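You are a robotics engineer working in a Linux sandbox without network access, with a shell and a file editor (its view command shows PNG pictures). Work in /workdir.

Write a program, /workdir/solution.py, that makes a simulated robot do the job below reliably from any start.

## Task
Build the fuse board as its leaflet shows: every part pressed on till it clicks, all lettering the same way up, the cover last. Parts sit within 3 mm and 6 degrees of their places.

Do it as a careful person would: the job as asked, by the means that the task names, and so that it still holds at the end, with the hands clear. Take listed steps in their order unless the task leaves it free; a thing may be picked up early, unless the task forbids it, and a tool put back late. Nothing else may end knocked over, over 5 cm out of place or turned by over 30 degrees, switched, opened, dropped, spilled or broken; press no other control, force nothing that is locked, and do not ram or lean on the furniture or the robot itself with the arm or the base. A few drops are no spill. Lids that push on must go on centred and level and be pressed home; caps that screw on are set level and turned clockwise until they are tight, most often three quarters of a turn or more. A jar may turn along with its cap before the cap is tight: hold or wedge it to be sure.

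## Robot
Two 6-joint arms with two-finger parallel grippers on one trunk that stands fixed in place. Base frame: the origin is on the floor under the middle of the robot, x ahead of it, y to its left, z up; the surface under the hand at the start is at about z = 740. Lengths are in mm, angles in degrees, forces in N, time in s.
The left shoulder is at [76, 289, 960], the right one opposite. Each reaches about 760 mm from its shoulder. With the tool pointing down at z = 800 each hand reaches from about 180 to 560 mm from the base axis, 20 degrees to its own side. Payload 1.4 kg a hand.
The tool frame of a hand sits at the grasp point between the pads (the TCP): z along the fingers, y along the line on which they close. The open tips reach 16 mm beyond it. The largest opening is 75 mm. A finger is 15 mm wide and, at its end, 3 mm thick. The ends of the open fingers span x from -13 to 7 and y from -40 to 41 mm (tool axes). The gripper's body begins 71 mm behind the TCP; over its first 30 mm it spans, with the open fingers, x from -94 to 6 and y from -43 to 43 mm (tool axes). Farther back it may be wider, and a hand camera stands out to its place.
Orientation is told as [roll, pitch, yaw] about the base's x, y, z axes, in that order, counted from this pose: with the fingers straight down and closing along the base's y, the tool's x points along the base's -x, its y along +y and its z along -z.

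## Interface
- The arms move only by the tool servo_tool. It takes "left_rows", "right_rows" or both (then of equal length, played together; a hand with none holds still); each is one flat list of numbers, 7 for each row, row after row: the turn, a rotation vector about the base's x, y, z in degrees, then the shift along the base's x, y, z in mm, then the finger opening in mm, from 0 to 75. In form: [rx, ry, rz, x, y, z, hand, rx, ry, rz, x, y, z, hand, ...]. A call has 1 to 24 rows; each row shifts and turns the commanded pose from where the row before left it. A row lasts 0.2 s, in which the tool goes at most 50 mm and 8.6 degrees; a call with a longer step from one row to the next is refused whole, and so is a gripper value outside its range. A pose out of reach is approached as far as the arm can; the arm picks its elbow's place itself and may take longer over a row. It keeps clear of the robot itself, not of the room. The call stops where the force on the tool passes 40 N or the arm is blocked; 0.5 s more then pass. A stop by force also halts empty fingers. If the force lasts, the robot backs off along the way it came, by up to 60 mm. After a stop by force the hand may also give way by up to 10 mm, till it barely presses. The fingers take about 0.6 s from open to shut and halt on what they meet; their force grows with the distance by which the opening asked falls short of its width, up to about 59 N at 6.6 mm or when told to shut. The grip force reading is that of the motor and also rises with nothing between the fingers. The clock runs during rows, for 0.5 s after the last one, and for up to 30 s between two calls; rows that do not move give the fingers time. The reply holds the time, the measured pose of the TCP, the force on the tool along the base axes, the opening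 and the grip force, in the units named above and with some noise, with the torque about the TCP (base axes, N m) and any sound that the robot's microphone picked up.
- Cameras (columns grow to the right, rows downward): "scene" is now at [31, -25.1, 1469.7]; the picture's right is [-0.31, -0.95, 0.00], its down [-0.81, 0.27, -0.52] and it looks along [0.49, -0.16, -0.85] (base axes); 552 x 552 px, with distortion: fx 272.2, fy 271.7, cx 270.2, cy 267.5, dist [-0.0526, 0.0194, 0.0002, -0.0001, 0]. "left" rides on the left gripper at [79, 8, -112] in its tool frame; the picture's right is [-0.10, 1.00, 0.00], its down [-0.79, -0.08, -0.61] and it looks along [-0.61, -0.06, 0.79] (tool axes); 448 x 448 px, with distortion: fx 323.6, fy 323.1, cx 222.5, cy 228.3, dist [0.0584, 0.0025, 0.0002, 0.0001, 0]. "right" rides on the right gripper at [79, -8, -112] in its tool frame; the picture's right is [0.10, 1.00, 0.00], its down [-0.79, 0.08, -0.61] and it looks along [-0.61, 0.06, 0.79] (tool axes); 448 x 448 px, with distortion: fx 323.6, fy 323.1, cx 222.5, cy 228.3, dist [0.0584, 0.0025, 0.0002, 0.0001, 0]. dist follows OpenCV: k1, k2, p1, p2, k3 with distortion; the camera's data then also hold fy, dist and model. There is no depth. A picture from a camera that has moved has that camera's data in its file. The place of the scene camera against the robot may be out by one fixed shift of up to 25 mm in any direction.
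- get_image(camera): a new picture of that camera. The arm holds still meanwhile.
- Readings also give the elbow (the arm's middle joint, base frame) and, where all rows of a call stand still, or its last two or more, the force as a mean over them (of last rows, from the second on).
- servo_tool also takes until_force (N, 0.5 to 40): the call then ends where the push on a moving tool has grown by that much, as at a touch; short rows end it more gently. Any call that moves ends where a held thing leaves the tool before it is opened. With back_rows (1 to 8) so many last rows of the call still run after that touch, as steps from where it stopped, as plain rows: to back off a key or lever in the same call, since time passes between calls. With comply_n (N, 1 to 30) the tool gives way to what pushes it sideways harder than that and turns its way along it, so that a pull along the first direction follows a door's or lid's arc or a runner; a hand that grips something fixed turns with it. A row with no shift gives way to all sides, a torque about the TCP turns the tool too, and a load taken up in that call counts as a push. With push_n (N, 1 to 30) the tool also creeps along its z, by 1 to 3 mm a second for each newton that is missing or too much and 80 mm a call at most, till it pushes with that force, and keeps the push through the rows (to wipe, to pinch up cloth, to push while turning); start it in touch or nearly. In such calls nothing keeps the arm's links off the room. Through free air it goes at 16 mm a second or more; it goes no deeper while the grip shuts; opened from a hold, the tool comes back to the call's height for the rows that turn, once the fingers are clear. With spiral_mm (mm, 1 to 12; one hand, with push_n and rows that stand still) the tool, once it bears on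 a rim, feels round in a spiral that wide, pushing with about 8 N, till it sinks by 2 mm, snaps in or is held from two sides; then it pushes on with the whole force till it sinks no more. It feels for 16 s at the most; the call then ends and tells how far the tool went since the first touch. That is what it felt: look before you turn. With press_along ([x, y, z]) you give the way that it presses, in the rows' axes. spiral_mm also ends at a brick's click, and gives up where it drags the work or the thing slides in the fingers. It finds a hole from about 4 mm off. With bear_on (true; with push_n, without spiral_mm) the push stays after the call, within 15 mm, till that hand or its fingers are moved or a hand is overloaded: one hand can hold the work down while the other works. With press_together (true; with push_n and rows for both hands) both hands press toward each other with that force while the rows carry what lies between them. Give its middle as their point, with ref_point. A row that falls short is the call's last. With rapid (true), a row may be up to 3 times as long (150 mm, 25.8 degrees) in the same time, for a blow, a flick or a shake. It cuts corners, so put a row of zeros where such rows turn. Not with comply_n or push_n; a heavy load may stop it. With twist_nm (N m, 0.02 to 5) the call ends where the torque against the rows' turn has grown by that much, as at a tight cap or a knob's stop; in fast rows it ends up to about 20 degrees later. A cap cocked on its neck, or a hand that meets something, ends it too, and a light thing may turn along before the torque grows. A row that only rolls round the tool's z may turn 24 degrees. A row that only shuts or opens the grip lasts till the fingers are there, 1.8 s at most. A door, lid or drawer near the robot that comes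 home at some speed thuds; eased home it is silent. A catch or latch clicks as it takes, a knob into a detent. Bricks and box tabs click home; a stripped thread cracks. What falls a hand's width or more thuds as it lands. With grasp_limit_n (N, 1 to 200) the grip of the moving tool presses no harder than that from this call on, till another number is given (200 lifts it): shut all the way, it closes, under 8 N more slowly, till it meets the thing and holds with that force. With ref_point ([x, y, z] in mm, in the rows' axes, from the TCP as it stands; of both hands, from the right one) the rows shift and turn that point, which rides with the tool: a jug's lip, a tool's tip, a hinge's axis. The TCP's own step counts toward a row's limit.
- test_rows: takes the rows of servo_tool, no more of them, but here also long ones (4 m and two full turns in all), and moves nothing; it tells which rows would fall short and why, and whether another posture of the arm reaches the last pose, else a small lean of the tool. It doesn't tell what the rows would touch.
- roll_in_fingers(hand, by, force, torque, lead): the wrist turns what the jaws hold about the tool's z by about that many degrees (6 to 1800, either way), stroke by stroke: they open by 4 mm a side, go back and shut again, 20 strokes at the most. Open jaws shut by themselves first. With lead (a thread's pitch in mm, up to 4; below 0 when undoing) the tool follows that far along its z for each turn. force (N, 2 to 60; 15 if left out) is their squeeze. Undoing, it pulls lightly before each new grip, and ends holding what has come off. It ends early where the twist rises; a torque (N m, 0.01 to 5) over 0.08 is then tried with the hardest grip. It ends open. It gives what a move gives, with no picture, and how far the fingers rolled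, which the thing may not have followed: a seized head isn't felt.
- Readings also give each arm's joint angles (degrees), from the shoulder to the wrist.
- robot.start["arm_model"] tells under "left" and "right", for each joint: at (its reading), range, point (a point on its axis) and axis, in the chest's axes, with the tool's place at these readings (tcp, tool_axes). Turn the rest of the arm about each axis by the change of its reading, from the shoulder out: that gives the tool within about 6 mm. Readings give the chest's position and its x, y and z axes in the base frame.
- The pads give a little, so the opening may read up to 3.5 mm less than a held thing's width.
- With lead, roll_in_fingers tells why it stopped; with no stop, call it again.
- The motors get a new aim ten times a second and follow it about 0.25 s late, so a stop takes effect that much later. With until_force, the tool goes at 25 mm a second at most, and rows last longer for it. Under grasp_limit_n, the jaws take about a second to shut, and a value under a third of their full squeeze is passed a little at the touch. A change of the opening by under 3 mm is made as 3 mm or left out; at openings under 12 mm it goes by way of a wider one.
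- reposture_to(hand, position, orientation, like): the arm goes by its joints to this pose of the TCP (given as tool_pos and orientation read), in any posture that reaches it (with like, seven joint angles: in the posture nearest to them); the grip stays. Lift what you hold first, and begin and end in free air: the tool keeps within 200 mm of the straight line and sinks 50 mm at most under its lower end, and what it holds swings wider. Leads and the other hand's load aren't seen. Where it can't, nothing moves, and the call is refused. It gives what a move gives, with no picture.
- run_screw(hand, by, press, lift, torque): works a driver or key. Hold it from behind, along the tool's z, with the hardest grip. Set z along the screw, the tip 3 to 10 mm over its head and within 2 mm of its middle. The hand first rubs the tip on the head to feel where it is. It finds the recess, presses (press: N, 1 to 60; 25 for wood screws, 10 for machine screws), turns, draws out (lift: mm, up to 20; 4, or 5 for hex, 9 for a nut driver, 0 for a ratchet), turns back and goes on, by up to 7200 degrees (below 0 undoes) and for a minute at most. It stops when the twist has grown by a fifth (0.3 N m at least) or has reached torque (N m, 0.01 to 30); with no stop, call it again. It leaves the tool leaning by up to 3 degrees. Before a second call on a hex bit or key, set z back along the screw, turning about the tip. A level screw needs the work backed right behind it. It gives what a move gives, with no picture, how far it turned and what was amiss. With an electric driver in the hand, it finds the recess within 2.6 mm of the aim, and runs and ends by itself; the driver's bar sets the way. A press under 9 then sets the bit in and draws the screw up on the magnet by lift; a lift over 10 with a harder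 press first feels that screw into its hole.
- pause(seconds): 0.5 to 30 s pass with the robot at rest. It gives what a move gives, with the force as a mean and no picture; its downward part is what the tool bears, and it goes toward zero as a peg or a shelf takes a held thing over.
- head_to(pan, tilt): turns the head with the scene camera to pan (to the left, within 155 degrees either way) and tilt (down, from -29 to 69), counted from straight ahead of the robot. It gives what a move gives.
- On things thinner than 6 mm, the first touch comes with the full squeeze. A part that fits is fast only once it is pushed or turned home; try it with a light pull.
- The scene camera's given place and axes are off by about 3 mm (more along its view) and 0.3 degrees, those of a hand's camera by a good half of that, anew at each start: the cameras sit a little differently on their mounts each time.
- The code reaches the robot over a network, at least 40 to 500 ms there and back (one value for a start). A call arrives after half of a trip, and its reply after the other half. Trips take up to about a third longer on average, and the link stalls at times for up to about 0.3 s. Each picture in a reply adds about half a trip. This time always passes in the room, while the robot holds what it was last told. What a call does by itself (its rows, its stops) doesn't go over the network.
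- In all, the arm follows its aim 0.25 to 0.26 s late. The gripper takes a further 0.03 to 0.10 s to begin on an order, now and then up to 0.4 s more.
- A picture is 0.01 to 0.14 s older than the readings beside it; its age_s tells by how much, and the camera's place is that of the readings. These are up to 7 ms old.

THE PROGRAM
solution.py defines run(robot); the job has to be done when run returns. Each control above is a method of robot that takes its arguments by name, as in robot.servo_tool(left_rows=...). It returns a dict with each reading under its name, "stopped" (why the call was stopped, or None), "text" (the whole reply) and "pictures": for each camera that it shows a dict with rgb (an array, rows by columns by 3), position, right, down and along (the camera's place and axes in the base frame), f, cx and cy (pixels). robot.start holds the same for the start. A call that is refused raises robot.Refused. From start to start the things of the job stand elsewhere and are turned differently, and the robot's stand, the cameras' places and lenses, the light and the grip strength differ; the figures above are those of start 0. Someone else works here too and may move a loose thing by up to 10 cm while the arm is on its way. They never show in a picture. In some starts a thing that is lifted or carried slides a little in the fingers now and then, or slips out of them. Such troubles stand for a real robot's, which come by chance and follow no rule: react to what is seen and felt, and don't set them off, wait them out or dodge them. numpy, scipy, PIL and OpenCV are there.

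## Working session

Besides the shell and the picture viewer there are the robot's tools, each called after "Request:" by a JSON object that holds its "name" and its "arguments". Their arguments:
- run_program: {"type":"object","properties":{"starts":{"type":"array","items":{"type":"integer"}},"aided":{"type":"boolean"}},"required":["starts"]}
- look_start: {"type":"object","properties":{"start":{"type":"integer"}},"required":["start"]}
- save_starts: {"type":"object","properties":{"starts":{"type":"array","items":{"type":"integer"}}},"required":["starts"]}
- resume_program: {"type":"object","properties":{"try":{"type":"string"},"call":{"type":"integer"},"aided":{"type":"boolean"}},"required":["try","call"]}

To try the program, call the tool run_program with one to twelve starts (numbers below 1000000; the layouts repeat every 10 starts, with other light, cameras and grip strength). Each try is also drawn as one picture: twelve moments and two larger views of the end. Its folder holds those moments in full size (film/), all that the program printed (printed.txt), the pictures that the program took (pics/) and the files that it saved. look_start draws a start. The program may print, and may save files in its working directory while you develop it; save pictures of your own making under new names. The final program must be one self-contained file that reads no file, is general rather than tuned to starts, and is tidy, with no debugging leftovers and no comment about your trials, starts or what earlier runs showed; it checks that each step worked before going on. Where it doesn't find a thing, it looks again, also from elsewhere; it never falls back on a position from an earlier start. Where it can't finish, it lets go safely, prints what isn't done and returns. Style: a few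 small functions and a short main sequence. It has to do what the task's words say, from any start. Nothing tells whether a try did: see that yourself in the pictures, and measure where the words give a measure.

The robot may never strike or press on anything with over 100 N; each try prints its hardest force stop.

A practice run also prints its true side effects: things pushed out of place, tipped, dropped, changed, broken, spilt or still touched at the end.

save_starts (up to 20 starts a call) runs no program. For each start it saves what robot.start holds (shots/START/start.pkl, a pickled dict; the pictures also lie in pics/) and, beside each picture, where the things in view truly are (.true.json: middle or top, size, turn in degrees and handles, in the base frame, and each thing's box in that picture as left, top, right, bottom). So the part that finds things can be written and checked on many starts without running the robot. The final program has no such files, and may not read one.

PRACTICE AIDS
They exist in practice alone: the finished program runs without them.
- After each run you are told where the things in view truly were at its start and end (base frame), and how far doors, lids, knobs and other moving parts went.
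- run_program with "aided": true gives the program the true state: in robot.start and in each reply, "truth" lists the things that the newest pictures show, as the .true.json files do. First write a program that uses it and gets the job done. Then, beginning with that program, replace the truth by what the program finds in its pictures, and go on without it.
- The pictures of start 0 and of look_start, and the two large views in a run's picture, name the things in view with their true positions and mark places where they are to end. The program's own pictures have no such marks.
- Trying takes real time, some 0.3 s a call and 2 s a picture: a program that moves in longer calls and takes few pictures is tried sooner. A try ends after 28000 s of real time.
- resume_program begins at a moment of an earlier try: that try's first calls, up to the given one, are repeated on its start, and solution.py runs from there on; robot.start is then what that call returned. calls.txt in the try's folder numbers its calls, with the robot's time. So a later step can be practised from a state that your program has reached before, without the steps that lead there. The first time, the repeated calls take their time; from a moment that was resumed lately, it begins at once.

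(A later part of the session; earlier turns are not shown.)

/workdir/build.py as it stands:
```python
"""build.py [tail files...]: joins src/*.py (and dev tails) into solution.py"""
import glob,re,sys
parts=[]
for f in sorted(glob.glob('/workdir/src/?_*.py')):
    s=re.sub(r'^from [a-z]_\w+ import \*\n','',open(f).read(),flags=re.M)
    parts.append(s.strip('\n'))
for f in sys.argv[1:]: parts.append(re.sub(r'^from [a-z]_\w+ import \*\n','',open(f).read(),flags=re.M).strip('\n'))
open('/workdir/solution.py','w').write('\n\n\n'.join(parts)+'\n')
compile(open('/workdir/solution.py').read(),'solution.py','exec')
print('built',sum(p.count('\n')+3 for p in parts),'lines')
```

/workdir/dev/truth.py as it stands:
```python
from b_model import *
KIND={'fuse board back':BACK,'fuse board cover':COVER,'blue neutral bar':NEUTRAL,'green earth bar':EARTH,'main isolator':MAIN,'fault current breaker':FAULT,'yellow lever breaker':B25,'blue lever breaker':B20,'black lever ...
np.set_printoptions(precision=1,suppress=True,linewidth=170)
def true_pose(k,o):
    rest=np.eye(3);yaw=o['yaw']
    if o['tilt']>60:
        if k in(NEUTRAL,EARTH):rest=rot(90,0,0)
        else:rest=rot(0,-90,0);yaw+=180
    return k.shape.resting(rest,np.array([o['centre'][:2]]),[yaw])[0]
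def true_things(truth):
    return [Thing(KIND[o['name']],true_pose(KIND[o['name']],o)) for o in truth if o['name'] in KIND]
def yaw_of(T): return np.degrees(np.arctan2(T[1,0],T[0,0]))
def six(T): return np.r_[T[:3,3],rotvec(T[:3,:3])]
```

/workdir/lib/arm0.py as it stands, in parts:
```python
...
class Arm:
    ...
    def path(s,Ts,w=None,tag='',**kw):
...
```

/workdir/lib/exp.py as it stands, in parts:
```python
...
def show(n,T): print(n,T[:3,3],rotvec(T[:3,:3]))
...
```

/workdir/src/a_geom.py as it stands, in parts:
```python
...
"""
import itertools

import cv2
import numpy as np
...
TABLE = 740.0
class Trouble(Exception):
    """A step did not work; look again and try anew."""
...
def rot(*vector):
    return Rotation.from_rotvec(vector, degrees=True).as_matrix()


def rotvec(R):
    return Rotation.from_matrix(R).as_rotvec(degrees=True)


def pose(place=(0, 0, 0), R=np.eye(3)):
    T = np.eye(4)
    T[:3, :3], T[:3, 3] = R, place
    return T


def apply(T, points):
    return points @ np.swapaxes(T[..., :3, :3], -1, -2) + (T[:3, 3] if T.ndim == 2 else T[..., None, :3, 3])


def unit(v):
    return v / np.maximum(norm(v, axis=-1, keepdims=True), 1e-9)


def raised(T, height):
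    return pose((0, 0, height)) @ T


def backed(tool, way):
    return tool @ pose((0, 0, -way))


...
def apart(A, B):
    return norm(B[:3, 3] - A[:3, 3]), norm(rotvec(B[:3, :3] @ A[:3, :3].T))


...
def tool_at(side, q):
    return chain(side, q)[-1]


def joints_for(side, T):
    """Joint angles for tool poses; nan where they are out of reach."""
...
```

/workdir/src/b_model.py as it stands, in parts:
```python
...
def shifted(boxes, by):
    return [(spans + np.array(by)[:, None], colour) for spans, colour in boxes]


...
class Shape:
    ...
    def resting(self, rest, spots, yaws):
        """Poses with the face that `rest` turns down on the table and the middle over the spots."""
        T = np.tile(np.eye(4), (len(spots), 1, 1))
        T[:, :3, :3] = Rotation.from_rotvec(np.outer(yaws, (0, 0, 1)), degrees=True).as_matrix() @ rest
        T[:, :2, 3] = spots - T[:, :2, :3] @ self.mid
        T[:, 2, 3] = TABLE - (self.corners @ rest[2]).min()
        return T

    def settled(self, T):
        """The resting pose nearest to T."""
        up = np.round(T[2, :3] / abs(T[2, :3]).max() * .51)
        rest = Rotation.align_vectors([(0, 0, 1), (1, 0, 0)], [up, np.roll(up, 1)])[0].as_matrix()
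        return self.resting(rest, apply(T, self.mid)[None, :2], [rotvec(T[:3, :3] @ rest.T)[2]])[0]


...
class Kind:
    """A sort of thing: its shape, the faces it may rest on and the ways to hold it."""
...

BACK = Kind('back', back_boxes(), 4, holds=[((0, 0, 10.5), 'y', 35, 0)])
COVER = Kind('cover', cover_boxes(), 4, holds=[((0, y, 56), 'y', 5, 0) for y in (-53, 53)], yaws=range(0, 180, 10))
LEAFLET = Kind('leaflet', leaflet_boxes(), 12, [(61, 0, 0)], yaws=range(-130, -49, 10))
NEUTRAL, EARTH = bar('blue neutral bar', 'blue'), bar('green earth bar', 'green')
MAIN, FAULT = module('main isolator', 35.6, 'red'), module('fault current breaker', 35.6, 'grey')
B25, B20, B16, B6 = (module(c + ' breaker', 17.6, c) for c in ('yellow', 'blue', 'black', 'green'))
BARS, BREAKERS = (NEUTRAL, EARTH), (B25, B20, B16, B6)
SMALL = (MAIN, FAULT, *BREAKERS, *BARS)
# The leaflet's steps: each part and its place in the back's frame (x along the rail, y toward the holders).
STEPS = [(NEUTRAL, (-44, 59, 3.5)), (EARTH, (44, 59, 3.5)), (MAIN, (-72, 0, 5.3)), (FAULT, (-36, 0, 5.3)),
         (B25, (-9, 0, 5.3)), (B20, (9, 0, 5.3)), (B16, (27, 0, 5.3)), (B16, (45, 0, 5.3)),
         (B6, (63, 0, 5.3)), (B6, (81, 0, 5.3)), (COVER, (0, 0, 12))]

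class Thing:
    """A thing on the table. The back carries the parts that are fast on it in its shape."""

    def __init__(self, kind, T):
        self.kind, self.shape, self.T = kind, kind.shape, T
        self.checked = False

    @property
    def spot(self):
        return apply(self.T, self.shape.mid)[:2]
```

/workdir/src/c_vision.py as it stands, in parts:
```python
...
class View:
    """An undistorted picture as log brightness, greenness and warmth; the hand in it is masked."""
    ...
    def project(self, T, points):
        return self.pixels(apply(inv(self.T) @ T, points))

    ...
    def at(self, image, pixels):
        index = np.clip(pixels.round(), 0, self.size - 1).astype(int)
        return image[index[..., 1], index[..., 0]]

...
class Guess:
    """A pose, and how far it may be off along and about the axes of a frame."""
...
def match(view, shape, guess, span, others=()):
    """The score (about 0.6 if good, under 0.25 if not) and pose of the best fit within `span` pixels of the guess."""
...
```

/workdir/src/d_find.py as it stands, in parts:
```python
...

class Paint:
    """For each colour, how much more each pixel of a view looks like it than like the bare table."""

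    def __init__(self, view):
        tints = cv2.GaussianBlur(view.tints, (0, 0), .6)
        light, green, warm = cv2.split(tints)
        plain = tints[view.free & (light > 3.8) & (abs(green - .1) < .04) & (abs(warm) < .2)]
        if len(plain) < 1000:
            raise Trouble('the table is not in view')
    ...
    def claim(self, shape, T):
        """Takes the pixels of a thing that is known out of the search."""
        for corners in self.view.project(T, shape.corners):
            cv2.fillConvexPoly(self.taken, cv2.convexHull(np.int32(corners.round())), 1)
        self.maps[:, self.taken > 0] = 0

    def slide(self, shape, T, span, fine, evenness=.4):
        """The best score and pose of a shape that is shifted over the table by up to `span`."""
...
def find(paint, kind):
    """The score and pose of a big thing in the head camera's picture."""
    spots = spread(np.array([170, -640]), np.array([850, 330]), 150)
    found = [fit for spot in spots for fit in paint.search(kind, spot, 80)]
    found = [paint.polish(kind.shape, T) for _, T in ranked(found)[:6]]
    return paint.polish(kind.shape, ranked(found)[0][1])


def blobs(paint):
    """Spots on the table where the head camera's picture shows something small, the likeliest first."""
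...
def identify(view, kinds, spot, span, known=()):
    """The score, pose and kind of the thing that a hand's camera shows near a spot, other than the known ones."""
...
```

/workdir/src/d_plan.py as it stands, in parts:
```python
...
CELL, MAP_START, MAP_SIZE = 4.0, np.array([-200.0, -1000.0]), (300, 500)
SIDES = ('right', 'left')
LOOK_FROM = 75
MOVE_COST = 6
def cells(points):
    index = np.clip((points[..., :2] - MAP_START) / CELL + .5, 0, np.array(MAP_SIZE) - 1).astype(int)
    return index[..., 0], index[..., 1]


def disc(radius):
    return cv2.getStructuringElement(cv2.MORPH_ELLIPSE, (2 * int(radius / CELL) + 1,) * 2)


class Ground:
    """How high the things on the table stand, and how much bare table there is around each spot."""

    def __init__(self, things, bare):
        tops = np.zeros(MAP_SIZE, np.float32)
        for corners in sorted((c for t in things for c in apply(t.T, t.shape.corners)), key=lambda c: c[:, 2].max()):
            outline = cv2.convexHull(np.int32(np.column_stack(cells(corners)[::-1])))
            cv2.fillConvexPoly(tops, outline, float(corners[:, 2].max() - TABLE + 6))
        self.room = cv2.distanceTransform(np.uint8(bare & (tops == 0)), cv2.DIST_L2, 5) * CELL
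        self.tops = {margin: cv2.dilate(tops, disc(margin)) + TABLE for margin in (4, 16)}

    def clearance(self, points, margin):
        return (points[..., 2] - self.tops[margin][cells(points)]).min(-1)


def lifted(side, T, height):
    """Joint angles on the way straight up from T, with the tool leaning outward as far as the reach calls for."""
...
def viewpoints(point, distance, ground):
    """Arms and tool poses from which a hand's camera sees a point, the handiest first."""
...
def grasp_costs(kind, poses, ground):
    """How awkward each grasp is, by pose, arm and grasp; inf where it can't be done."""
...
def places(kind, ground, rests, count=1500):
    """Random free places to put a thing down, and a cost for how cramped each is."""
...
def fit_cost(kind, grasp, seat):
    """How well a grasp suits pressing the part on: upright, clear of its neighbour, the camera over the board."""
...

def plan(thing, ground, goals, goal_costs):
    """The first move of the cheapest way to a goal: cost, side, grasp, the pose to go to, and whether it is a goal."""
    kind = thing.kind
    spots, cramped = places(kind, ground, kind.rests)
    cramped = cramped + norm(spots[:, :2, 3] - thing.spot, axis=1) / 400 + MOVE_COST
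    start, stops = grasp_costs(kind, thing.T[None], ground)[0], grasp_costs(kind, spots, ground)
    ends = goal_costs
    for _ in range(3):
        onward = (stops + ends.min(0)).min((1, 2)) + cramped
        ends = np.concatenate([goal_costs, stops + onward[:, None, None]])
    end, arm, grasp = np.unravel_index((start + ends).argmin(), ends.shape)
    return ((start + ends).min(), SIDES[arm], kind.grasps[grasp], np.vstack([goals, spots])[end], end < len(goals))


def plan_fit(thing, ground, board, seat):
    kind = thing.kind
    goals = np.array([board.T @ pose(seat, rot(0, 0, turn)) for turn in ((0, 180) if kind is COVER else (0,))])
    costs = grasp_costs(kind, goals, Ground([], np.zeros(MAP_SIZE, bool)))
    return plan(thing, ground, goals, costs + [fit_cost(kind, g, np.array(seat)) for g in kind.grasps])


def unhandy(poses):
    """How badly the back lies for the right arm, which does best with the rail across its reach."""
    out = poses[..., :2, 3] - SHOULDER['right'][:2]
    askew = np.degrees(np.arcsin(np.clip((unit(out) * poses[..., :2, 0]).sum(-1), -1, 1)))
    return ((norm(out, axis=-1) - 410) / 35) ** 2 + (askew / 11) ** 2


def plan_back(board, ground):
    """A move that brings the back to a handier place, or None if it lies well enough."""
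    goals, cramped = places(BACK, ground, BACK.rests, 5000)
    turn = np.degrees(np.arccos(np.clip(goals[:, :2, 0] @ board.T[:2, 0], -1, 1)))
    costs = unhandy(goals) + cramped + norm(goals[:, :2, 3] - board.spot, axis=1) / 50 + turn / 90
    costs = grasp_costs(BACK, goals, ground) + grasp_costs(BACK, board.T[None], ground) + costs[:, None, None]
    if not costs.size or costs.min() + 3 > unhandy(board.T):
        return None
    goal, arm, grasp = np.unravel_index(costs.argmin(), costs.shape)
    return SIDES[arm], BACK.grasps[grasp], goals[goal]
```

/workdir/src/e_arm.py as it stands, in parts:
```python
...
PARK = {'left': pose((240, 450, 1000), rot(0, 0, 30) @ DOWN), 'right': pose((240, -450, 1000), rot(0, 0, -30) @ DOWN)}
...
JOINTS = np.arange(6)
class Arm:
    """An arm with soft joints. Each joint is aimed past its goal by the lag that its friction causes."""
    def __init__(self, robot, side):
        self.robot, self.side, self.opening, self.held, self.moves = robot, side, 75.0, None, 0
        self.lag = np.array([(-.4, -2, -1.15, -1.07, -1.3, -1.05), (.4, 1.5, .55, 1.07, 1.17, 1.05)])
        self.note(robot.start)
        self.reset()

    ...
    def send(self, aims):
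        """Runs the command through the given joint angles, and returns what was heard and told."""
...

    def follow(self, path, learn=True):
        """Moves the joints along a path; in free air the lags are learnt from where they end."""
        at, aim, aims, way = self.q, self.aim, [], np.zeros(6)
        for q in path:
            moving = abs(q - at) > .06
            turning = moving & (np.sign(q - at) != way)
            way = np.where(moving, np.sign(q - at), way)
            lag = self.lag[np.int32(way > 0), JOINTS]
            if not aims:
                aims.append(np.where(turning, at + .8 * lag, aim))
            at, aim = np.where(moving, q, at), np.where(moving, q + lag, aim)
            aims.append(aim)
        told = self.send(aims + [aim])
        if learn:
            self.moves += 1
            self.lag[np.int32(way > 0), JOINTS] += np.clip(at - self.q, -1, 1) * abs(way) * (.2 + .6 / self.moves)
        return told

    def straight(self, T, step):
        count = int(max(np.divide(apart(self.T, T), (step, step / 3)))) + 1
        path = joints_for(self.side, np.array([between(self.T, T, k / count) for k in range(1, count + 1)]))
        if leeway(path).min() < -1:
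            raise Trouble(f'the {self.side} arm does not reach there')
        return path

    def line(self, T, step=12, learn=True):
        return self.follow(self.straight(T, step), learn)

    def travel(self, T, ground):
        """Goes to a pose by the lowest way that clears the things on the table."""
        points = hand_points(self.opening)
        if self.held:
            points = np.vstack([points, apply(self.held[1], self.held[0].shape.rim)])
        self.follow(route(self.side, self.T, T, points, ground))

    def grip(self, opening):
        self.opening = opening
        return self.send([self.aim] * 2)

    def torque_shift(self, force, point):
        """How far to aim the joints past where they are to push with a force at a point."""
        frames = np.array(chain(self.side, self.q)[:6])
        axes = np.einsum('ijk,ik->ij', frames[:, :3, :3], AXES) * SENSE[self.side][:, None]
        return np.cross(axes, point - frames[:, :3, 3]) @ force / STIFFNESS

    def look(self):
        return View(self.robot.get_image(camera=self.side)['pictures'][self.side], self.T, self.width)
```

```bash
cd /workdir; python3 - <<'E'
import re
s=open('src/b_model.py').read()
s=s.replace("(NEUTRAL, (-44, 59, 3.5)), (EARTH, (44, 59, 3.5))","(NEUTRAL, (-44, 59.2, 4)), (EARTH, (44, 59.2, 4))")
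old=s[s.index("class Thing:"):]
new='''class Thing:
    def __init__(self, kind, T):
        self.kind, self.shape, self.T = kind, kind.shape, T

    @property
    def middle(self):
        return apply(self.T, self.shape.mid)

    @property
    def spot(self):
        return self.middle[:2]
'''
s=s.replace(old,new)
open('src/b_model.py','w').write(s)

s=open('src/d_plan.py').read()
old=s[s.index("class Ground:"):s.index("    def clearance")]
new='''class Ground:
    """How high the things on the table stand, and how much bare table there is around each spot."""

    def __init__(self, things=(), floor=np.full(MAP_SIZE, OFF)):
        tops = np.float32(floor == CLUTTER) * 70
        for corners in sorted((c for t in things for c in apply(t.T, t.shape.corners)), key=lambda c: c[:, 2].max()):
            outline = cv2.convexHull(np.int32(np.column_stack(cells(corners)[::-1])))
            cv2.fillConvexPoly(tops, outline, float(corners[:, 2].max() - TABLE + 6))
        self.room = cv2.distanceTransform(np.uint8((floor == BARE) & (tops == 0)), cv2.DIST_L2, 5) * CELL
        self.tops = {margin: cv2.dilate(tops, disc(margin)) + TABLE for margin in (4, 16)}

'''
s=s.replace(old,new)
s=s.replace("SIDES = ('right', 'left')\n","OFF, BARE, CLUTTER = range(3)\nSIDES = ('right', 'left')\n")
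s=s.replace("Ground([], np.zeros(MAP_SIZE, bool))","Ground()")
old=s[s.index("def plan(thing"):s.index("def unhandy")]
new='''Move = namedtuple('Move', 'cost thing side grasp goal final')


def plan(thing, ground, goals, goal_costs):
    """The first move of the cheapest way to one of the goals, by way of places on the table if need be."""
    kind, poses, ends = thing.kind, goals, goal_costs
    start = grasp_costs(kind, thing.T[None], ground)[0]
    if (start + ends).min() > MOVE_COST + start.min() + ends.min():
        spots, cramped = places(kind, ground, kind.rests)
        cramped = cramped + norm(spots[:, :2, 3] - thing.spot, axis=1) / 400 + MOVE_COST
        poses, stops = np.vstack([goals, spots]), grasp_costs(kind, spots, ground)
        for _ in range(3):
            onward = (stops + ends.min(0)).min((1, 2)) + cramped
            ends = np.concatenate([goal_costs, stops + onward[:, None, None]])
    end, arm, grasp = np.unravel_index((start + ends).argmin(), ends.shape)
    return Move((start + ends).min(), thing, SIDES[arm], kind.grasps[grasp], poses[end], end < len(goals))


def plan_fit(thing, ground, board, seat):
    kind = thing.kind
    goals = np.array([board.T @ pose(seat, rot(0, 0, turn)) for turn in ((0, 180) if kind is COVER else (0,))])
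    return plan(thing, ground, goals, grasp_costs(kind, goals, Ground()) + [fit_cost(kind, g, np.array(seat)) for g in kind.grasps])


def plan_aside(thing, ground):
    """A move that takes a thing out of another's way."""
    goals, cramped = places(thing.kind, ground, thing.kind.rests[:1])
    costs = cramped + abs(norm(goals[:, :2, 3] - thing.spot, axis=1) - 150) / 30
    return plan(thing, ground, goals, grasp_costs(thing.kind, goals, ground) + costs[:, None, None])._replace(final=False)


'''
s=s.replace(old,new)
s=s.replace("    return SIDES[arm], BACK.grasps[grasp], goals[goal]","    return Move(costs.min(), board, SIDES[arm], BACK.grasps[grasp], goals[goal], False)")
open('src/d_plan.py','w').write(s)
s=open('src/a_geom.py').read()
s=s.replace("import itertools\n","import itertools\nfrom collections import Counter, namedtuple\n")
open('src/a_geom.py','w').write(s)

s=open('src/e_arm.py').read()
s=s.replace("self.side, self.opening, self.held, self.moves = robot, side, 75.0, None, 0","self.side, self.opening, self.held = robot, side, 75.0, None")
s=s.replace("def follow(self, path, learn=True):","def follow(self, path, learn=.5):")
s=s.replace('''        if learn:
            self.moves += 1
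            self.lag[np.int32(way > 0), JOINTS] += np.clip(at - self.q, -1, 1) * abs(way) * (.2 + .6 / self.moves)
''','''        self.lag[np.int32(way > 0), JOINTS] += np.clip(at - self.q, -1, 1) * abs(way) * learn
''')
old=s[s.index("    def line("):s.index("    def travel")]
new='''    def line(self, T, step=12, learn=.5):
        return self.follow(self.straight(T, step), learn)

    def settle(self, T, within=.5):
        """Goes to a pose in free air and corrects what is left over."""
        for _ in range(4):
            self.line(T, learn=.9)
            if max(np.divide(apart(self.T, T), (within, .7 * within))) < 1:
                break

'''
s=s.replace(old,new)
s=s.replace('''    def look(self):''','''    def relax(self):
        """Stops pushing, and stays."""
        return self.send([self.q + self.lag.mean(0)])

    def look(self):''')
open('src/e_arm.py','w').write(s)
E
cat > src/f_bench.py <<'E'
from d_find import *
from e_arm import *
# ---------------------------------------------------------------- keeping track of the table

SPOTS = MAP_START + CELL * np.stack(np.indices(MAP_SIZE), -1)


class Bench:
    """The robot, and what it knows of the things on the table."""

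    def __init__(self, robot):
        self.robot, self.arms = robot, {side: Arm(robot, side) for side in SIDES}
        self.back, self.steps, self.things = BACK, list(STEPS), []
        self.floor, self.shift, self.sightings, self.pan = np.full(MAP_SIZE, OFF), np.zeros(3), [], -15

    @property
    def board(self):
        return next(t for t in self.things if t.kind is self.back)

    def missing(self):
        return Counter([LEAFLET, self.back, *(kind for kind, _ in self.steps)]) - Counter(t.kind for t in self.things)

    def ground(self, *without):
        return Ground([t for t in self.things if t not in without], self.floor)

    def park(self, *sides):
        for arm in (self.arms[side] for side in sides):
            if apart(arm.T, PARK[arm.side])[0] > 40:
                arm.travel(PARK[arm.side], self.ground())

    def arm(self, side):
        """An arm to work with; the other one is taken out of its way."""
        self.park(*set(SIDES) - {side})
        return self.arms[side]

    def overview(self):
        self.park(*SIDES)
        self.robot.head_to(pan=self.pan, tilt=55)
        view = View(self.robot.get_image(camera='scene')['pictures']['scene'])
        view.T[:3, 3] += self.shift
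        return Paint(view)

    def track(self, paint):
        """Follows the known things in a picture from the head, and returns those that it does not show."""
        lost = []
        for thing in self.things:
            score, T = paint.slide(thing.shape, thing.T, 20, 30)
            if score > .4:
                thing.T = T
                paint.claim(thing.shape, T)
            else:
                lost.append(thing)
        return lost

    def chart(self, paint):
        """Maps the table's top, and the clutter on it that no known thing explains."""
        top = paint.top()
        odd = top * ~paint.table * ~paint.shaded * (1 - cv2.dilate(paint.taken, np.ones((7, 7))))
        kinds = top + cv2.morphologyEx(odd, cv2.MORPH_OPEN, np.ones((4, 4)))
        self.floor = paint.view.at(kinds, paint.view.project(pose((0, 0, TABLE)), np.pad(SPOTS, ((0, 0), (0, 0), (0, 1)))))

    def calibrate(self, paint, thing):
        """Shifts the head camera so that it sees things where the hands' cameras do."""
        eye = paint.view.T[:3, 3]
        eye -= self.shift
        score, T = paint.slide(thing.shape, thing.T, 40, 30)
        if score > .5:
            ray = unit(apply(T, thing.shape.mid) - eye)
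            self.sightings.append((np.eye(3) - np.outer(ray, ray), thing.middle - eye))
            self.shift = np.linalg.solve(sum(across for across, _ in self.sightings) + .2 * np.eye(3),
                                         sum(across @ way for across, way in self.sightings))
        eye += self.shift

    def inspect(self, spot, kinds, distance):
        """What a hand's camera makes out at a spot, from a second side if need be; None if nothing."""
        ground = self.ground()
        views = viewpoints(np.r_[spot, TABLE + 25], distance, ground)
        for side, tool in views[:1] + [v for v in views if apart(v[1], views[0][1])[1] > 60][:1]:
            arm = self.arm(side)
            arm.travel(tool, ground)
            score, T, kind = identify(arm.look(), kinds, spot, 35, [t for t in self.things if t.kind in SMALL])
            if score > .42:
                return Thing(kind, kind.shape.settled(T))

    def search(self, paint, lost):
        """Finds what is missing: the head's picture tells where to look, a hand's camera what lies there."""
        for kind in [kind for kind in self.missing() if kind not in SMALL]:
            score, T = find(paint, kind)
            if score < .45:
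                raise Trouble(f'the {kind.name} is not in view')
            self.things.append(Thing(kind, T))
            if kind is not LEAFLET:
                self.chart(paint)
                self.calibrate(paint, self.inspect(self.things[-1].spot, [kind], 170) or self.things[-1])
                self.things[-1].T = T = paint.slide(kind.shape, T, 30, 30)[1]
            paint.claim(kind.shape, T)
        self.chart(paint)
        for _ in range(sum(self.missing().values()) + 4):
            spots = blobs(paint) or [lost.pop().spot for _ in lost[:1]]
            if not self.missing() or not spots:
                break
            thing = self.inspect(spots[0], SMALL, 110)
            if thing:
                self.calibrate(paint, thing)
                self.things.append(thing)
                paint.claim(thing.shape, paint.slide(thing.shape, thing.T, 20, 30)[1])
            if not thing or norm(thing.spot - spots[0]) > 35:
                paint.claim(MARKER, pose((*spots[0], TABLE + 25)))

    def survey(self):
        """Brings the knowledge of the table up to date."""
        paint = self.overview()
        lost = self.track(paint)
        self.things = [t for t in self.things if t not in lost]
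        if self.missing():
            self.search(paint, [t for t in lost if t.kind in SMALL])
            paint = self.overview()
            self.track(paint)
        self.chart(paint)
E
cat > src/g_task.py <<'E'
from f_bench import *
# ---------------------------------------------------------------- picking up and putting down

HALF_TURN = pose(R=rot(0, 0, 180))
UP = np.array([0, 0, 1.0])


def plumbed(T, resting, way):
    """A seen pose, shifted so that a way toward it that is read off the picture is not thrown by the hand's tilt."""
    return pose(np.cross(np.cross(T[:3, :3] @ resting[2, :3], UP), way)) @ T


def locate(arm, thing, T, doubt, span):
    """The pose of a thing as the hand's camera shows it, given a guess and how far that may be off (mm, degrees)."""
    others = [(arm.held[0].shape, arm.T @ arm.held[1])] if arm.held else []
    score, T = match(arm.look(), thing.shape, Guess(T, pose(arm.T[:3, 3]), np.repeat(doubt, 3)), span, others)
    if score < .25:
        raise Trouble(f'the {thing.kind.name} is not where it should be')
    return T


def recognise(bench, arm, thing):
    """The pose of the thing before the hand; what is known of it is put right if it is not as expected."""
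    others = [t for t in bench.things if t is not thing]
    score, T, kind = identify(arm.look(), SMALL if thing.kind in SMALL else [thing.kind], thing.spot, 25, others)
    if score > .4:
        if kind in (*BARS, COVER) and apart(T, thing.T)[1] > 90:
            T = T @ HALF_TURN
        if kind is thing.kind and max(np.divide(apart(T, thing.T), (30, 14))) < 1:
            return T
        others.append(Thing(kind, kind.shape.settled(T)))
    bench.things = others
    raise Trouble(f'the {thing.kind.name} is not as expected')


def gauge(arm, doubt=(4, 1, 4, .7, 4, .7), span=16):
    """Measures how the thing sits between the fingers."""
    thing, T = arm.held
    score, T = match(arm.look(), thing.shape, Guess(arm.T @ T, arm.T, doubt), span)
    if score > .25:
        arm.held = thing, inv(arm.T) @ T


def pick(bench, thing, side, grasp):
    arm = bench.arm(side)
    arm.opening = grasp.opening
    arm.travel(backed(thing.T @ grasp.T, LOOK_FROM), bench.ground())
    T = recognise(bench, arm, thing)
    T = plumbed(T, thing.T, (T @ grasp.T - arm.T)[:3, 3])
    arm.settle(backed(T @ grasp.T, 28), 2)
    T = locate(arm, thing, T, (4, 1.5), 10)
    T = plumbed(T, thing.T, (T @ grasp.T - arm.T)[:3, 3])
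    arm.line(T @ grasp.T, 7, learn=0)
    arm.grip(0)
    if abs(arm.width - grasp.width + 1) > 3.5:
        raise Trouble(f'the grip on the {thing.kind.name} failed')
    bench.things.remove(thing)
    arm.held = thing, inv(grasp.T)
    arm.follow(lifted(side, arm.T, 30))
    gauge(arm)
    return arm


def let_go(arm, opening):
    arm.relax()
    arm.grip(min(75, opening))
    arm.held = None
    arm.line(backed(arm.T, 35), learn=0)


def put_down(bench, arm, goal):
    thing, held = arm.held
    tool = goal @ inv(held)
    arm.travel(raised(tool, 25), bench.ground())
    for depth in range(4, 45, 8):
        arm.line(raised(tool, -depth), 7, learn=0)
        if arm.T[2, 3] > tool[2, 3] - depth + 5:
            break
    thing.T = thing.shape.settled(arm.T @ held)
    bench.things.append(thing)
    let_go(arm, arm.width + 14)
E
cat > src/h_fit.py <<'E'
from g_task import *
# ---------------------------------------------------------------- fitting a part


class Fit:
    """The way of a held part into its seat on the board."""

    def __init__(self, bench, arm, goal):
        self.arm, self.board, self.kind = arm, bench.board, arm.held[0].kind
        self.seat, self.T = inv(self.board.T) @ goal, self.board.T

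    def tool(self, x=0, y=0, z=0, lean=0):
        """The tool's pose with the part shifted from its seat, and leaning about the rail."""
        shift = self.T[:3, :2] @ (x, y) + z * UP
        return pose(shift) @ self.T @ pose(self.seat[:3, 3], rot(lean, 0, 0) @ self.seat[:3, :3]) @ inv(self.arm.held[1])

    def look(self, doubt=(3, 1), span=8):
        """Finds the board anew; returns the part's shift and turn from its seat in the board's axes."""
        T = locate(self.arm, self.board, self.T, doubt, span)
        part = inv(T) @ self.arm.T @ self.arm.held[1]
        off = np.r_[(part - self.seat)[:3, 3], rotvec(part[:3, :3] @ self.seat[:3, :3].T)]
        self.T = plumbed(T, np.eye(4), -T[:3, :3] @ off[:3])
        return off

    def hover(self, x, y, z, lean, within):
        for _ in range(3):
            self.arm.settle(self.tool(x, y, z, lean), within)
            off = self.look() - (x, y, z, lean, 0, 0)
            if abs(off / (1, 1, 3, 1.5, 1.2, 1)).max() < 1.4 * within:
                break

    def joints(self, tool, force):
        """Joint angles that hold a pose and push with a force, given in the board's axes."""
        point = (self.T @ self.seat)[:3, 3]
        return joints_for(self.arm.side, tool) + self.arm.torque_shift(self.board.T[:3, :3] @ force, point)

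    def press(self):
        """Pushes harder and harder; tells whether the part clicked."""
        tool = self.arm.T
        for force in range(8, 36, 3):
            if 'snap' in self.arm.follow([self.joints(tool, (0, 0, -force))], 0):
                return True
        return False


def insert(bench, arm, goal):
    fit, ground = Fit(bench, arm, goal), bench.ground()
    rim = apply(goal, arm.held[0].shape.rim)
    height = max(25, 8 - ground.clearance(rim, 16))
    aside = 0 if fit.kind in BARS else 8
    arm.travel(fit.tool(aside, 0, height), ground)
    fit.look((10, 3), 40)
    for attempt in range(4):
        if fit.kind in BARS:
            fit.hover(0, 0, 9, 0, .5)
            arm.line(fit.tool(0, 0, -4), 4, 0)
        else:
            arm.line(fit.tool(aside, 0, max(height, 24)))
            arm.line(fit.tool(aside, -2, 24, 3))
            fit.look()
            fit.hover(1, -2, 10, 3, .5)
            arm.follow([*arm.straight(fit.tool(.5, -2, 3, 3), 3), fit.joints(fit.tool(0, 0, 2, 3), (0, 1.5, -1)),
                        fit.joints(fit.tool(0, 0, 2, 2), (0, 3, -2)), fit.joints(fit.tool(), (0, 0, -3))], 0)
        off = fit.look()
        if off[2] < 3.5 and fit.press():
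            return True
        arm.relax()
        height = 24
        arm.line(raised(arm.T, 15), 5, 0)
    return False
E
cat > src/i_main.py <<'E'
from h_fit import *
# ---------------------------------------------------------------- the job


def next_move(bench, kind, seat):
    """The best move toward fitting a part of this kind; if none can be taken, one that makes room."""
    parts = [t for t in bench.things if t.kind is kind]
    moves = [plan_fit(t, bench.ground(t), bench.board, seat) for t in parts]
    if not any(np.isfinite(m.cost) for m in moves):
        beside = [t for t in bench.things if t.kind in SMALL and any(0 < norm(t.spot - p.spot) < 150 for p in parts)]
        moves = [plan_aside(t, bench.ground(t)) for t in beside
                 if any(np.isfinite(plan_fit(p, bench.ground(p, t), bench.board, seat).cost) for p in parts)]
    moves = [m for m in moves if np.isfinite(m.cost)]
    if not moves:
        raise Trouble(f'no way is found to take the {kind.name}')
    return min(moves, key=lambda m: m.cost)


def work(bench):
    """Looks at the table and makes one move."""
    bench.survey()
    kind, seat = bench.steps[0]
    if bench.missing()[kind] or bench.missing()[bench.back]:
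        raise Trouble('not found: ' + ', '.join(k.name for k in bench.missing()))
    move = bench.back is BACK and plan_back(bench.board, bench.ground(bench.board)) or next_move(bench, kind, seat)
    arm = pick(bench, move.thing, move.side, move.grasp)
    if not move.final:
        return put_down(bench, arm, move.goal)
    if not insert(bench, arm, move.goal):
        raise Trouble(f'the {kind.name} does not click')
    board = bench.board
    bench.back = Kind('board', board.shape.boxes + shifted(kind.shape.boxes, seat), 3)
    bench.things = [Thing(bench.back, board.T) if t is board else t for t in bench.things]
    bench.steps.pop(0)
    let_go(arm, arm.width + (7 if kind in BARS else 12))


def run(robot):
    bench = Bench(robot)
    while bench.steps:
        work(bench)
E
cat > dev/hooks.py <<'E'
import pickle,time,traceback
LOG=open('log.txt','w');REC=[];STATE=dict(calls=0,truth=[],t=0,pic=0)
def log(*a): print('%3d %4.0f'%(STATE['calls'],STATE['t']),*a,file=LOG,flush=True)
class Spy:
    def __init__(s,robot): s.r=robot;s.start=robot.start;s.Refused=robot.Refused
    def __getattr__(s,name):
        f=getattr(s.r,name)
        def call(**k):
            r=f(**k);STATE['calls']+=1;STATE['t']=r.get('time',STATE['t'])
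            if name=='get_image': STATE['truth']=r.get('truth',[]);STATE['pic']=(STATE['calls']+1,k['camera'])
            heard=[l for l in r['text'].split('\n') if 'heard' in l]
            if heard or r.get('stopped'): log('   !!',name,heard,r.get('stopped'))
            return r
        return call
def kname(shape):
    for k in (BACK,COVER,LEAFLET,*SMALL):
        if k.shape is shape: return k.name
    return 'board%d'%len(shape.boxes)
def truth_near(p,r=45):
    return ['%s %s y%d t%d z%s'%(o['name'][:11],o['centre'][:2],o['yaw'],o['tilt'],o['foot_top_z'][0]) for o in STATE['truth'] if norm(np.array(o['centre'][:2])-p[:2])<r]
def truth_board():
    B=[o for o in STATE['truth'] if o['name']=='fuse board back']
    if not B: return ''
    B=B[0];R=rot(0,0,B['yaw']);out=['back %s y%d t%d'%(B['centre'][:2],B['yaw'],B['tilt'])]
    for o in STATE['truth']:
        d=(np.array(o['centre'])-B['centre'])@R
        if o is not B and abs(d[0])<115 and abs(d[1])<85: out.append('%s(%.1f,%.1f,%.0f y%d t%d)'%(o['name'][:5],d[0],d[1],o['foot_top_z'][0]-740,(o['yaw']-B['yaw']+180)%360-180,o['tilt']))
    return ' '.join(out)
def wrap(owner,name,before=None,after=None):
    f=owner[name] if isinstance(owner,dict) else getattr(owner,name)
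    def g(*a,**k):
        if before: before(*a,**k)
        r=f(*a,**k)
        if after: after(r,*a,**k)
        return r
    if isinstance(owner,dict): owner[name]=g
    else: setattr(owner,name,g)
G=globals()
def a_look(r,arm): r.tool,r.width,r.pic=arm.T,arm.width,STATE['pic']
wrap(Arm,'look',after=a_look)
QUIET=[0]
def a_match(r,view,shape,guess,span,others=()):
    if QUIET[0]: return
    d=inv(guess.frame)@r[1]@inv(guess.T)@guess.frame
    log('    match',kname(shape),'%.2f'%r[0],six(d),'pic',view.pic[0])
    REC.append(dict(pic=view.pic,tool=view.tool,width=view.width,shape=kname(shape),guess=guess.T,frame=guess.frame,doubt=guess.certainty**-.5,span=span,T=r[1],score=r[0],others=[(kname(s),T) for s,T in others],truth=STATE['truth']))
wrap(G,'match',after=a_match)
def b_id(*a,**k): QUIET[0]=1
def a_id(r,view,kinds,spot,span,known=()):
    QUIET[0]=0
    if r[2] is None: return log('    identify nothing',spot,truth_near(spot))
    t=Thing(r[2],r[1]);log('    identify',r[2].name,'%.2f'%r[0],t.middle,'off',t.spot-spot,'yaw %d up %.2f'%(yaw_of(r[1]),r[1][2,2]),truth_near(t.spot,30),'pic',view.pic[0])
    REC.append(dict(pic=view.pic,tool=view.tool,width=view.width,shape=kname(r[2].shape),T=r[1],score=r[0],others=[],truth=STATE['truth']))
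wrap(G,'identify',b_id,a_id)
def a_track(r,bench,paint):
    log('  track lost',[t.kind.name for t in r],'shift',bench.shift,truth_board())
wrap(Bench,'track',after=a_track)
wrap(G,'pick',lambda b,t,s,g:log('PICK',t.kind.name,t.spot,s,g.axis,g.angle,'lean %.0f'%np.degrees(np.arccos(-(t.T@g.T)[2,2]))),lambda r,b,t,s,g:log('  held w %.1f'%r.width,six(r.held[1]@g.T)))
wrap(G,'put_down',lambda b,a,g:log('PUT',g[:3,3],'yaw %d'%yaw_of(g)))
wrap(G,'let_go',lambda a,o:log('  let_go',a.T[:3,3],a.reply[a.side+'_ft_force']))
wrap(G,'insert',lambda b,a,g:log('INSERT',a.held[0].kind.name,'q',joints_for(a.side,g@inv(a.held[1]))),lambda r,*a:log('  ->',r))
wrap(Fit,'look',after=lambda r,f,*a:log('   off',r,truth_board().split(' ',1)[-1][-150:] if VERBOSE else ''))
def a_follow(r,arm,path,learn=.5):
    if VERBOSE: log('      follow %d'%len(path),learn,'err',six(arm.T@inv(pose(arm.T[:3,3])))[:0],(arm.T-tool_at(arm.side,path[-1]))[:3,3],np.array2string(arm.q-path[-1],precision=2),'F',arm.reply[arm.side+'_ft_force'])
wrap(Arm,'follow',after=a_follow)
VERBOSE=1
_run=run
def run(robot):
    t0=time.process_time()
    try: _run(Spy(robot))
    except Exception:
        log(traceback.format_exc());print(traceback.format_exc()[-400:])
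    finally:
        pickle.dump(REC,open('rec.pkl','wb'));print('calls',STATE['calls'],'t',STATE['t'],'cpu %.0f'%(time.process_time()-t0))
E
sed -i 's/^class Paint:/MARKER = Shape(box(25, 25, 25, "white"), 30)\n\n\nclass Paint:/' src/d_find.py; sed -n 1,10p src/d_find.py
cat > dev/nocover.py <<'E'
_work=work
def work(bench):
    if len(bench.steps)<=STOP_AT: bench.steps.clear();bench.overview();log(truth_board());return
    _work(bench)
STOP_AT=1
E
python3 build.py dev/truth.py dev/hooks.py dev/nocover.py
```

```text
from c_vision import *
# ---------------------------------------------------------------- finding things by their colours

MIDDLE = np.array([400, -170])


MARKER = Shape(box(25, 25, 25, "white"), 30)


class Paint:
built 1287 lines
```

Request:
{"name": "run_program", "arguments": {"starts": [24], "aided": true}}

```text
start 24: the program ran to its end; ended at 140 s after 48 calls; force stops 0; side effects: none; picture: runs/017_start24/film.png
truly, at the start (base frame, mm): fuse board back middle [369.0, -137.0, 752.0], turned -93.0 degrees; blue neutral bar middle [230.0, 25.0, 746.0], turned -180.0 degrees; green earth bar middle [481.0, -299.0, 746.0], turned -58.0 degrees; main isolator middle [476.0, -404.0, 758.0], turned -93.0 degrees; fault current breaker middle [518.0, -143.0, 758.0], turned 12.0 degrees; yellow lever breaker middle [274.0, 121.0, 778.0], turned -91.0 degrees; blue lever breaker middle [494.0, 99.0, 778.0], turned -89.0 degrees; black lever breaker middle [480.0, 58.0, 778.0], turned -79.0 degrees; black lever breaker middle [352.0, 43.0, 778.0], turned -53.0 degrees; green lever breaker middle [467.0, 153.0, 778.0], turned -66.0 degrees; green lever breaker middle [345.0, 186.0, 778.0], turned -91.0 degrees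; fuse board cover middle [301.0, -424.0, 771.0], turned -82.0 degrees; screw foot middle [305.0, 410.0, 766.0], turned -90.0 degrees; screw foot middle [305.0, 330.0, 766.0], turned -90.0 degrees; screw foot middle [385.0, 410.0, 766.0], turned -90.0 degrees; thick pine block middle [345.0, 370.0, 753.0], turned -90.0 degrees
truly, at the end (base frame, mm): fuse board back middle [369.0, -137.0, 752.0], turned -93.0 degrees; blue neutral bar middle [230.0, 25.0, 746.0], turned -180.0 degrees; green earth bar middle [481.0, -299.0, 746.0], turned -58.0 degrees; main isolator middle [476.0, -404.0, 758.0], turned -93.0 degrees; fault current breaker middle [518.0, -143.0, 758.0], turned 12.0 degrees; yellow lever breaker middle [274.0, 121.0, 778.0], turned -91.0 degrees; blue lever breaker middle [494.0, 99.0, 778.0], turned -89.0 degrees; black lever breaker middle [480.0, 58.0, 778.0], turned -79.0 degrees; black lever breaker middle [352.0, 43.0, 778.0], turned -53.0 degrees; green lever breaker middle [467.0, 153.0, 778.0], turned -66.0 degrees; green lever breaker middle [345.0, 186.0, 778.0], turned -91.0 degrees; fuse board cover middle [301.0, -424.0, 771.0], turned -82.0 degrees; screw foot middle [305.0, 410.0, 766.0], turned -90.0 degrees; screw foot middle [305.0, 330.0, 766.0], turned -90.0 degrees; screw foot middle [385.0, 410.0, 766.0], turned -90.0 degrees; thick pine block middle [345.0, 370.0, 753.0], turned -90.0 degrees
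sp_costs(BACK, board.T[None], ground) + costs[:, None, None]
            ~~~~~~~~~~~^^^^^^^^^^^^^^^^^^^^^
  File "solution.py", line 688, in grasp_costs
    lean = np.degrees(np.arccos(np.clip(-poses[:, 2, :3] @ grasps[:, :3, 2].T, -1, 1)))
                                                           ~~~~~~^^^^^^^^^^
IndexError: too many indices for array: array is 1-dimensional, but 3 were indexed

calls 48 t 139.5 cpu 20
```

```bash
cd /workdir; sed -i "s/holds=\[((0, 0, 10.5), 'y', 35, 0)\]/holds=[((0, 0, 11.6), 'y', 35, 0)]/" src/b_model.py; cd src; python3 -c "
from b_model import *
print([len(k.grasps) for k in (BACK,COVER,NEUTRAL,MAIN,B6)],[g.angle for g in BACK.grasps])"; cd ..; grep -v follow runs/017_start24/log.txt | cut -c1-200 | head -20; grep follow runs/017_start24/log.txt | head -8; python3 build.py dev/truth.py dev/hooks.py dev/nocover.py
```

```text
[2, 44, 222, 338, 352] [np.float64(0.0), np.float64(0.0)]
  6   10   track lost [] shift [0. 0. 0.] back [369.0, -137.0] y-93 t0
  8   17     identify back 0.55 [ 363.3 -137.8  748.6] off [-18.3  -4.7] yaw -95 up 1.00 ['fuse board  [369.0, -137.0] y-93 t0 z740.0'] pic 9
 11   26     identify cover 0.71 [ 294.9 -431.6  774.6] off [-7.3 -9.8] yaw 94 up 1.00 ['fuse board  [301.0, -424.0] y-82 t0 z740.0'] pic 12
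 13   30     identify main isolator 0.90 [ 471.9 -411.6  759.9] off [ 1.4 -4.2] yaw -28 up -0.00 ['main isolat [476.0, -404.0] y-93 t90 z740.0'] pic 14
 15   36     identify fault current breaker 0.84 [ 516.5 -151.6  758.7] off [  0.3 -15. ] yaw -14 up -0.02 ['fault curre [518.0, -143.0] y12 t90 z740.0'] pic 16
 20   52     identify yellow breaker 0.77 [281.2 118.3 782.1] off [38.  -4.6] yaw -93 up 1.00 ['yellow leve [274.0, 121.0] y-91 t0 z740.0'] pic 21
 23   64     identify green breaker 0.80 [339.7 183.5 774.3] off [21.  0.] yaw -92 up 1.00 ['green lever [345.0, 186.0] y-91 t0 z740.0'] pic 24
 26   76     identify black breaker 0.74 [357.6  42.4 783.4] off [24.8 15.4] yaw -55 up 1.00 ['black lever [352.0, 43.0] y-53 t0 z740.0'] pic 27
 30   90     identify blue neutral bar 0.76 [228.6  23.2 745.8] off [-1.1  8. ] yaw 179 up -0.02 ['blue neutra [230.0, 25.0] y-180 t90 z740.0'] pic 31
 35  106     identify green earth bar 0.65 [ 478.7 -306.   750.4] off [  8.6 -13.3] yaw -61 up 0.06 ['green earth [481.0, -299.0] y-58 t90 z740.0'] pic 36
 40  122     identify green breaker 0.72 [471.9 153.3 782.1] off [27.2  8.8] yaw -67 up 1.00 ['green lever [467.0, 153.0] y-66 t0 z740.0'] pic 41
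 42  126     identify blue breaker 0.71 [499.8  97.1 782.5] off [15.9 -2.3] yaw -90 up 1.00 ['blue lever  [494.0, 99.0] y-89 t0 z740.0'] pic 43
 44  130     identify black breaker 0.56 [485.2  59.7 781.6] off [3.8 0.5] yaw -80 up 1.00 ['black lever [480.0, 58.0] y-79 t0 z740.0'] pic 45
 48  140   track lost [] shift [-10.8  -6.6  -5.6] back [369.0, -137.0] y-93 t0
 48  140 Traceback (most recent call last):
  File "solution.py", line 1274, in run
    try: _run(Spy(robot))
         ~~~~^^^^^^^^^^^^
  File "solution.py", line 1188, in run
    work(bench)
  3    6       follow 16 0.5 err [] [1.  0.9 4.5] [ 0.22 -0.95 -0.26  0.02 -0.17 -0.08] F [5.5, -2.6, 3.7]
  4    9       follow 8 0.5 err [] [-1.2 -1.2  2.1] [ 0.26 -0.93  0.36 -0.1   0.41  0.46] F [0.2, -0.9, -4.2]
  7   17       follow 16 0.5 err [] [-0.1 -0.6 -3.1] [-0.1   0.55  0.07 -0.11 -0.01 -0.08] F [-0.2, -0.9, 2.7]
 10   26       follow 25 0.5 err [] [-0.2 -0.1  2.1] [-0.05 -0.64  0.05  0.1  -0.06 -0.31] F [5.1, 0.2, 0.8]
 12   30       follow 14 0.5 err [] [-0.9 -1.5  0.4] [-0.13 -0.38  0.62 -0.52  0.21 -0.03] F [-7.8, 1.1, -0.7]
 14   36       follow 13 0.5 err [] [-1.6  3.5  1.4] [ 0.51  0.   -0.32  0.5   0.08 -0.04] F [-6.1, -5.5, 0.0]
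 17   44       follow 23 0.5 err [] [1.4 0.  2.1] [-0.05 -0.04 -0.5   0.19 -0.35  0.05] F [3.6, -2.8, 3.2]
 19   52       follow 32 0.5 err [] [-0.6 -0.9 -0.6] [ 0.18  0.45 -0.33  0.28 -0.08 -0.17] F [1.1, -0.3, 3.7]
built 1287 lines
```

Request:
{"name": "run_program", "arguments": {"starts": [24], "aided": true}}

```text
start 24: the program ran to its end; ended at 216 s after 91 calls; force stops 0; side effects: none; picture: runs/018_start24/film.png
truly, at the start (base frame, mm): fuse board back middle [369.0, -137.0, 752.0], turned -93.0 degrees; blue neutral bar middle [230.0, 25.0, 746.0], turned -180.0 degrees; green earth bar middle [481.0, -299.0, 746.0], turned -58.0 degrees; main isolator middle [476.0, -404.0, 758.0], turned -93.0 degrees; fault current breaker middle [518.0, -143.0, 758.0], turned 12.0 degrees; yellow lever breaker middle [274.0, 121.0, 778.0], turned -91.0 degrees; blue lever breaker middle [494.0, 99.0, 778.0], turned -89.0 degrees; black lever breaker middle [480.0, 58.0, 778.0], turned -79.0 degrees; black lever breaker middle [352.0, 43.0, 778.0], turned -53.0 degrees; green lever breaker middle [467.0, 153.0, 778.0], turned -66.0 degrees; green lever breaker middle [345.0, 186.0, 778.0], turned -91.0 degrees; fuse board cover middle [301.0, -424.0, 771.0], turned -82.0 degrees; screw foot middle [305.0, 410.0, 766.0], turned -90.0 degrees; screw foot middle [305.0, 330.0, 766.0], turned -90.0 degrees; screw foot middle [385.0, 410.0, 766.0], turned -90.0 degrees; thick pine block middle [345.0, 370.0, 753.0], turned -90.0 degrees
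truly, at the end (base frame, mm): fuse board back middle [358.0, -136.0, 752.0], turned -70.0 degrees; blue neutral bar middle [226.0, 9.0, 746.0], turned -172.0 degrees; green earth bar middle [481.0, -299.0, 746.0], turned -58.0 degrees; main isolator middle [476.0, -404.0, 758.0], turned -93.0 degrees; fault current breaker middle [518.0, -143.0, 758.0], turned 12.0 degrees; yellow lever breaker middle [292.0, 125.0, 778.0], turned -97.0 degrees; blue lever breaker middle [494.0, 99.0, 778.0], turned -89.0 degrees; black lever breaker middle [480.0, 58.0, 778.0], turned -79.0 degrees; black lever breaker middle [352.0, 43.0, 778.0], turned -53.0 degrees; green lever breaker middle [467.0, 153.0, 778.0], turned -66.0 degrees; fuse board cover middle [301.0, -424.0, 771.0], turned -82.0 degrees; screw foot middle [305.0, 330.0, 766.0], turned -90.0 degrees; screw foot middle [385.0, 330.0, 766.0], turned -90.0 degrees; thick pine block middle [345.0, 370.0, 753.0], turned -90.0 degrees; leg socket middle [480.0, 317.0, 759.0], turned -93.0 degrees; screw foot middle [305.0, 410.0, 766.0], turned -90.0 degrees

  File "solution.py", line 1173, in work
    arm = pick(bench, move.thing, move.side, move.grasp)
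  File "solution.py", line 1237, in g
    r=f(*a,**k)
  File "solution.py", line 1042, in pick
    T = recognise(bench, arm, thing)
  File "solution.py", line 1027, in recognise
    raise Trouble(f'the {thing.kind.name} is not as expected')
<run_path>.Trouble: the blue neutral bar is not as expected

calls 91 t 215.8 cpu 27
```

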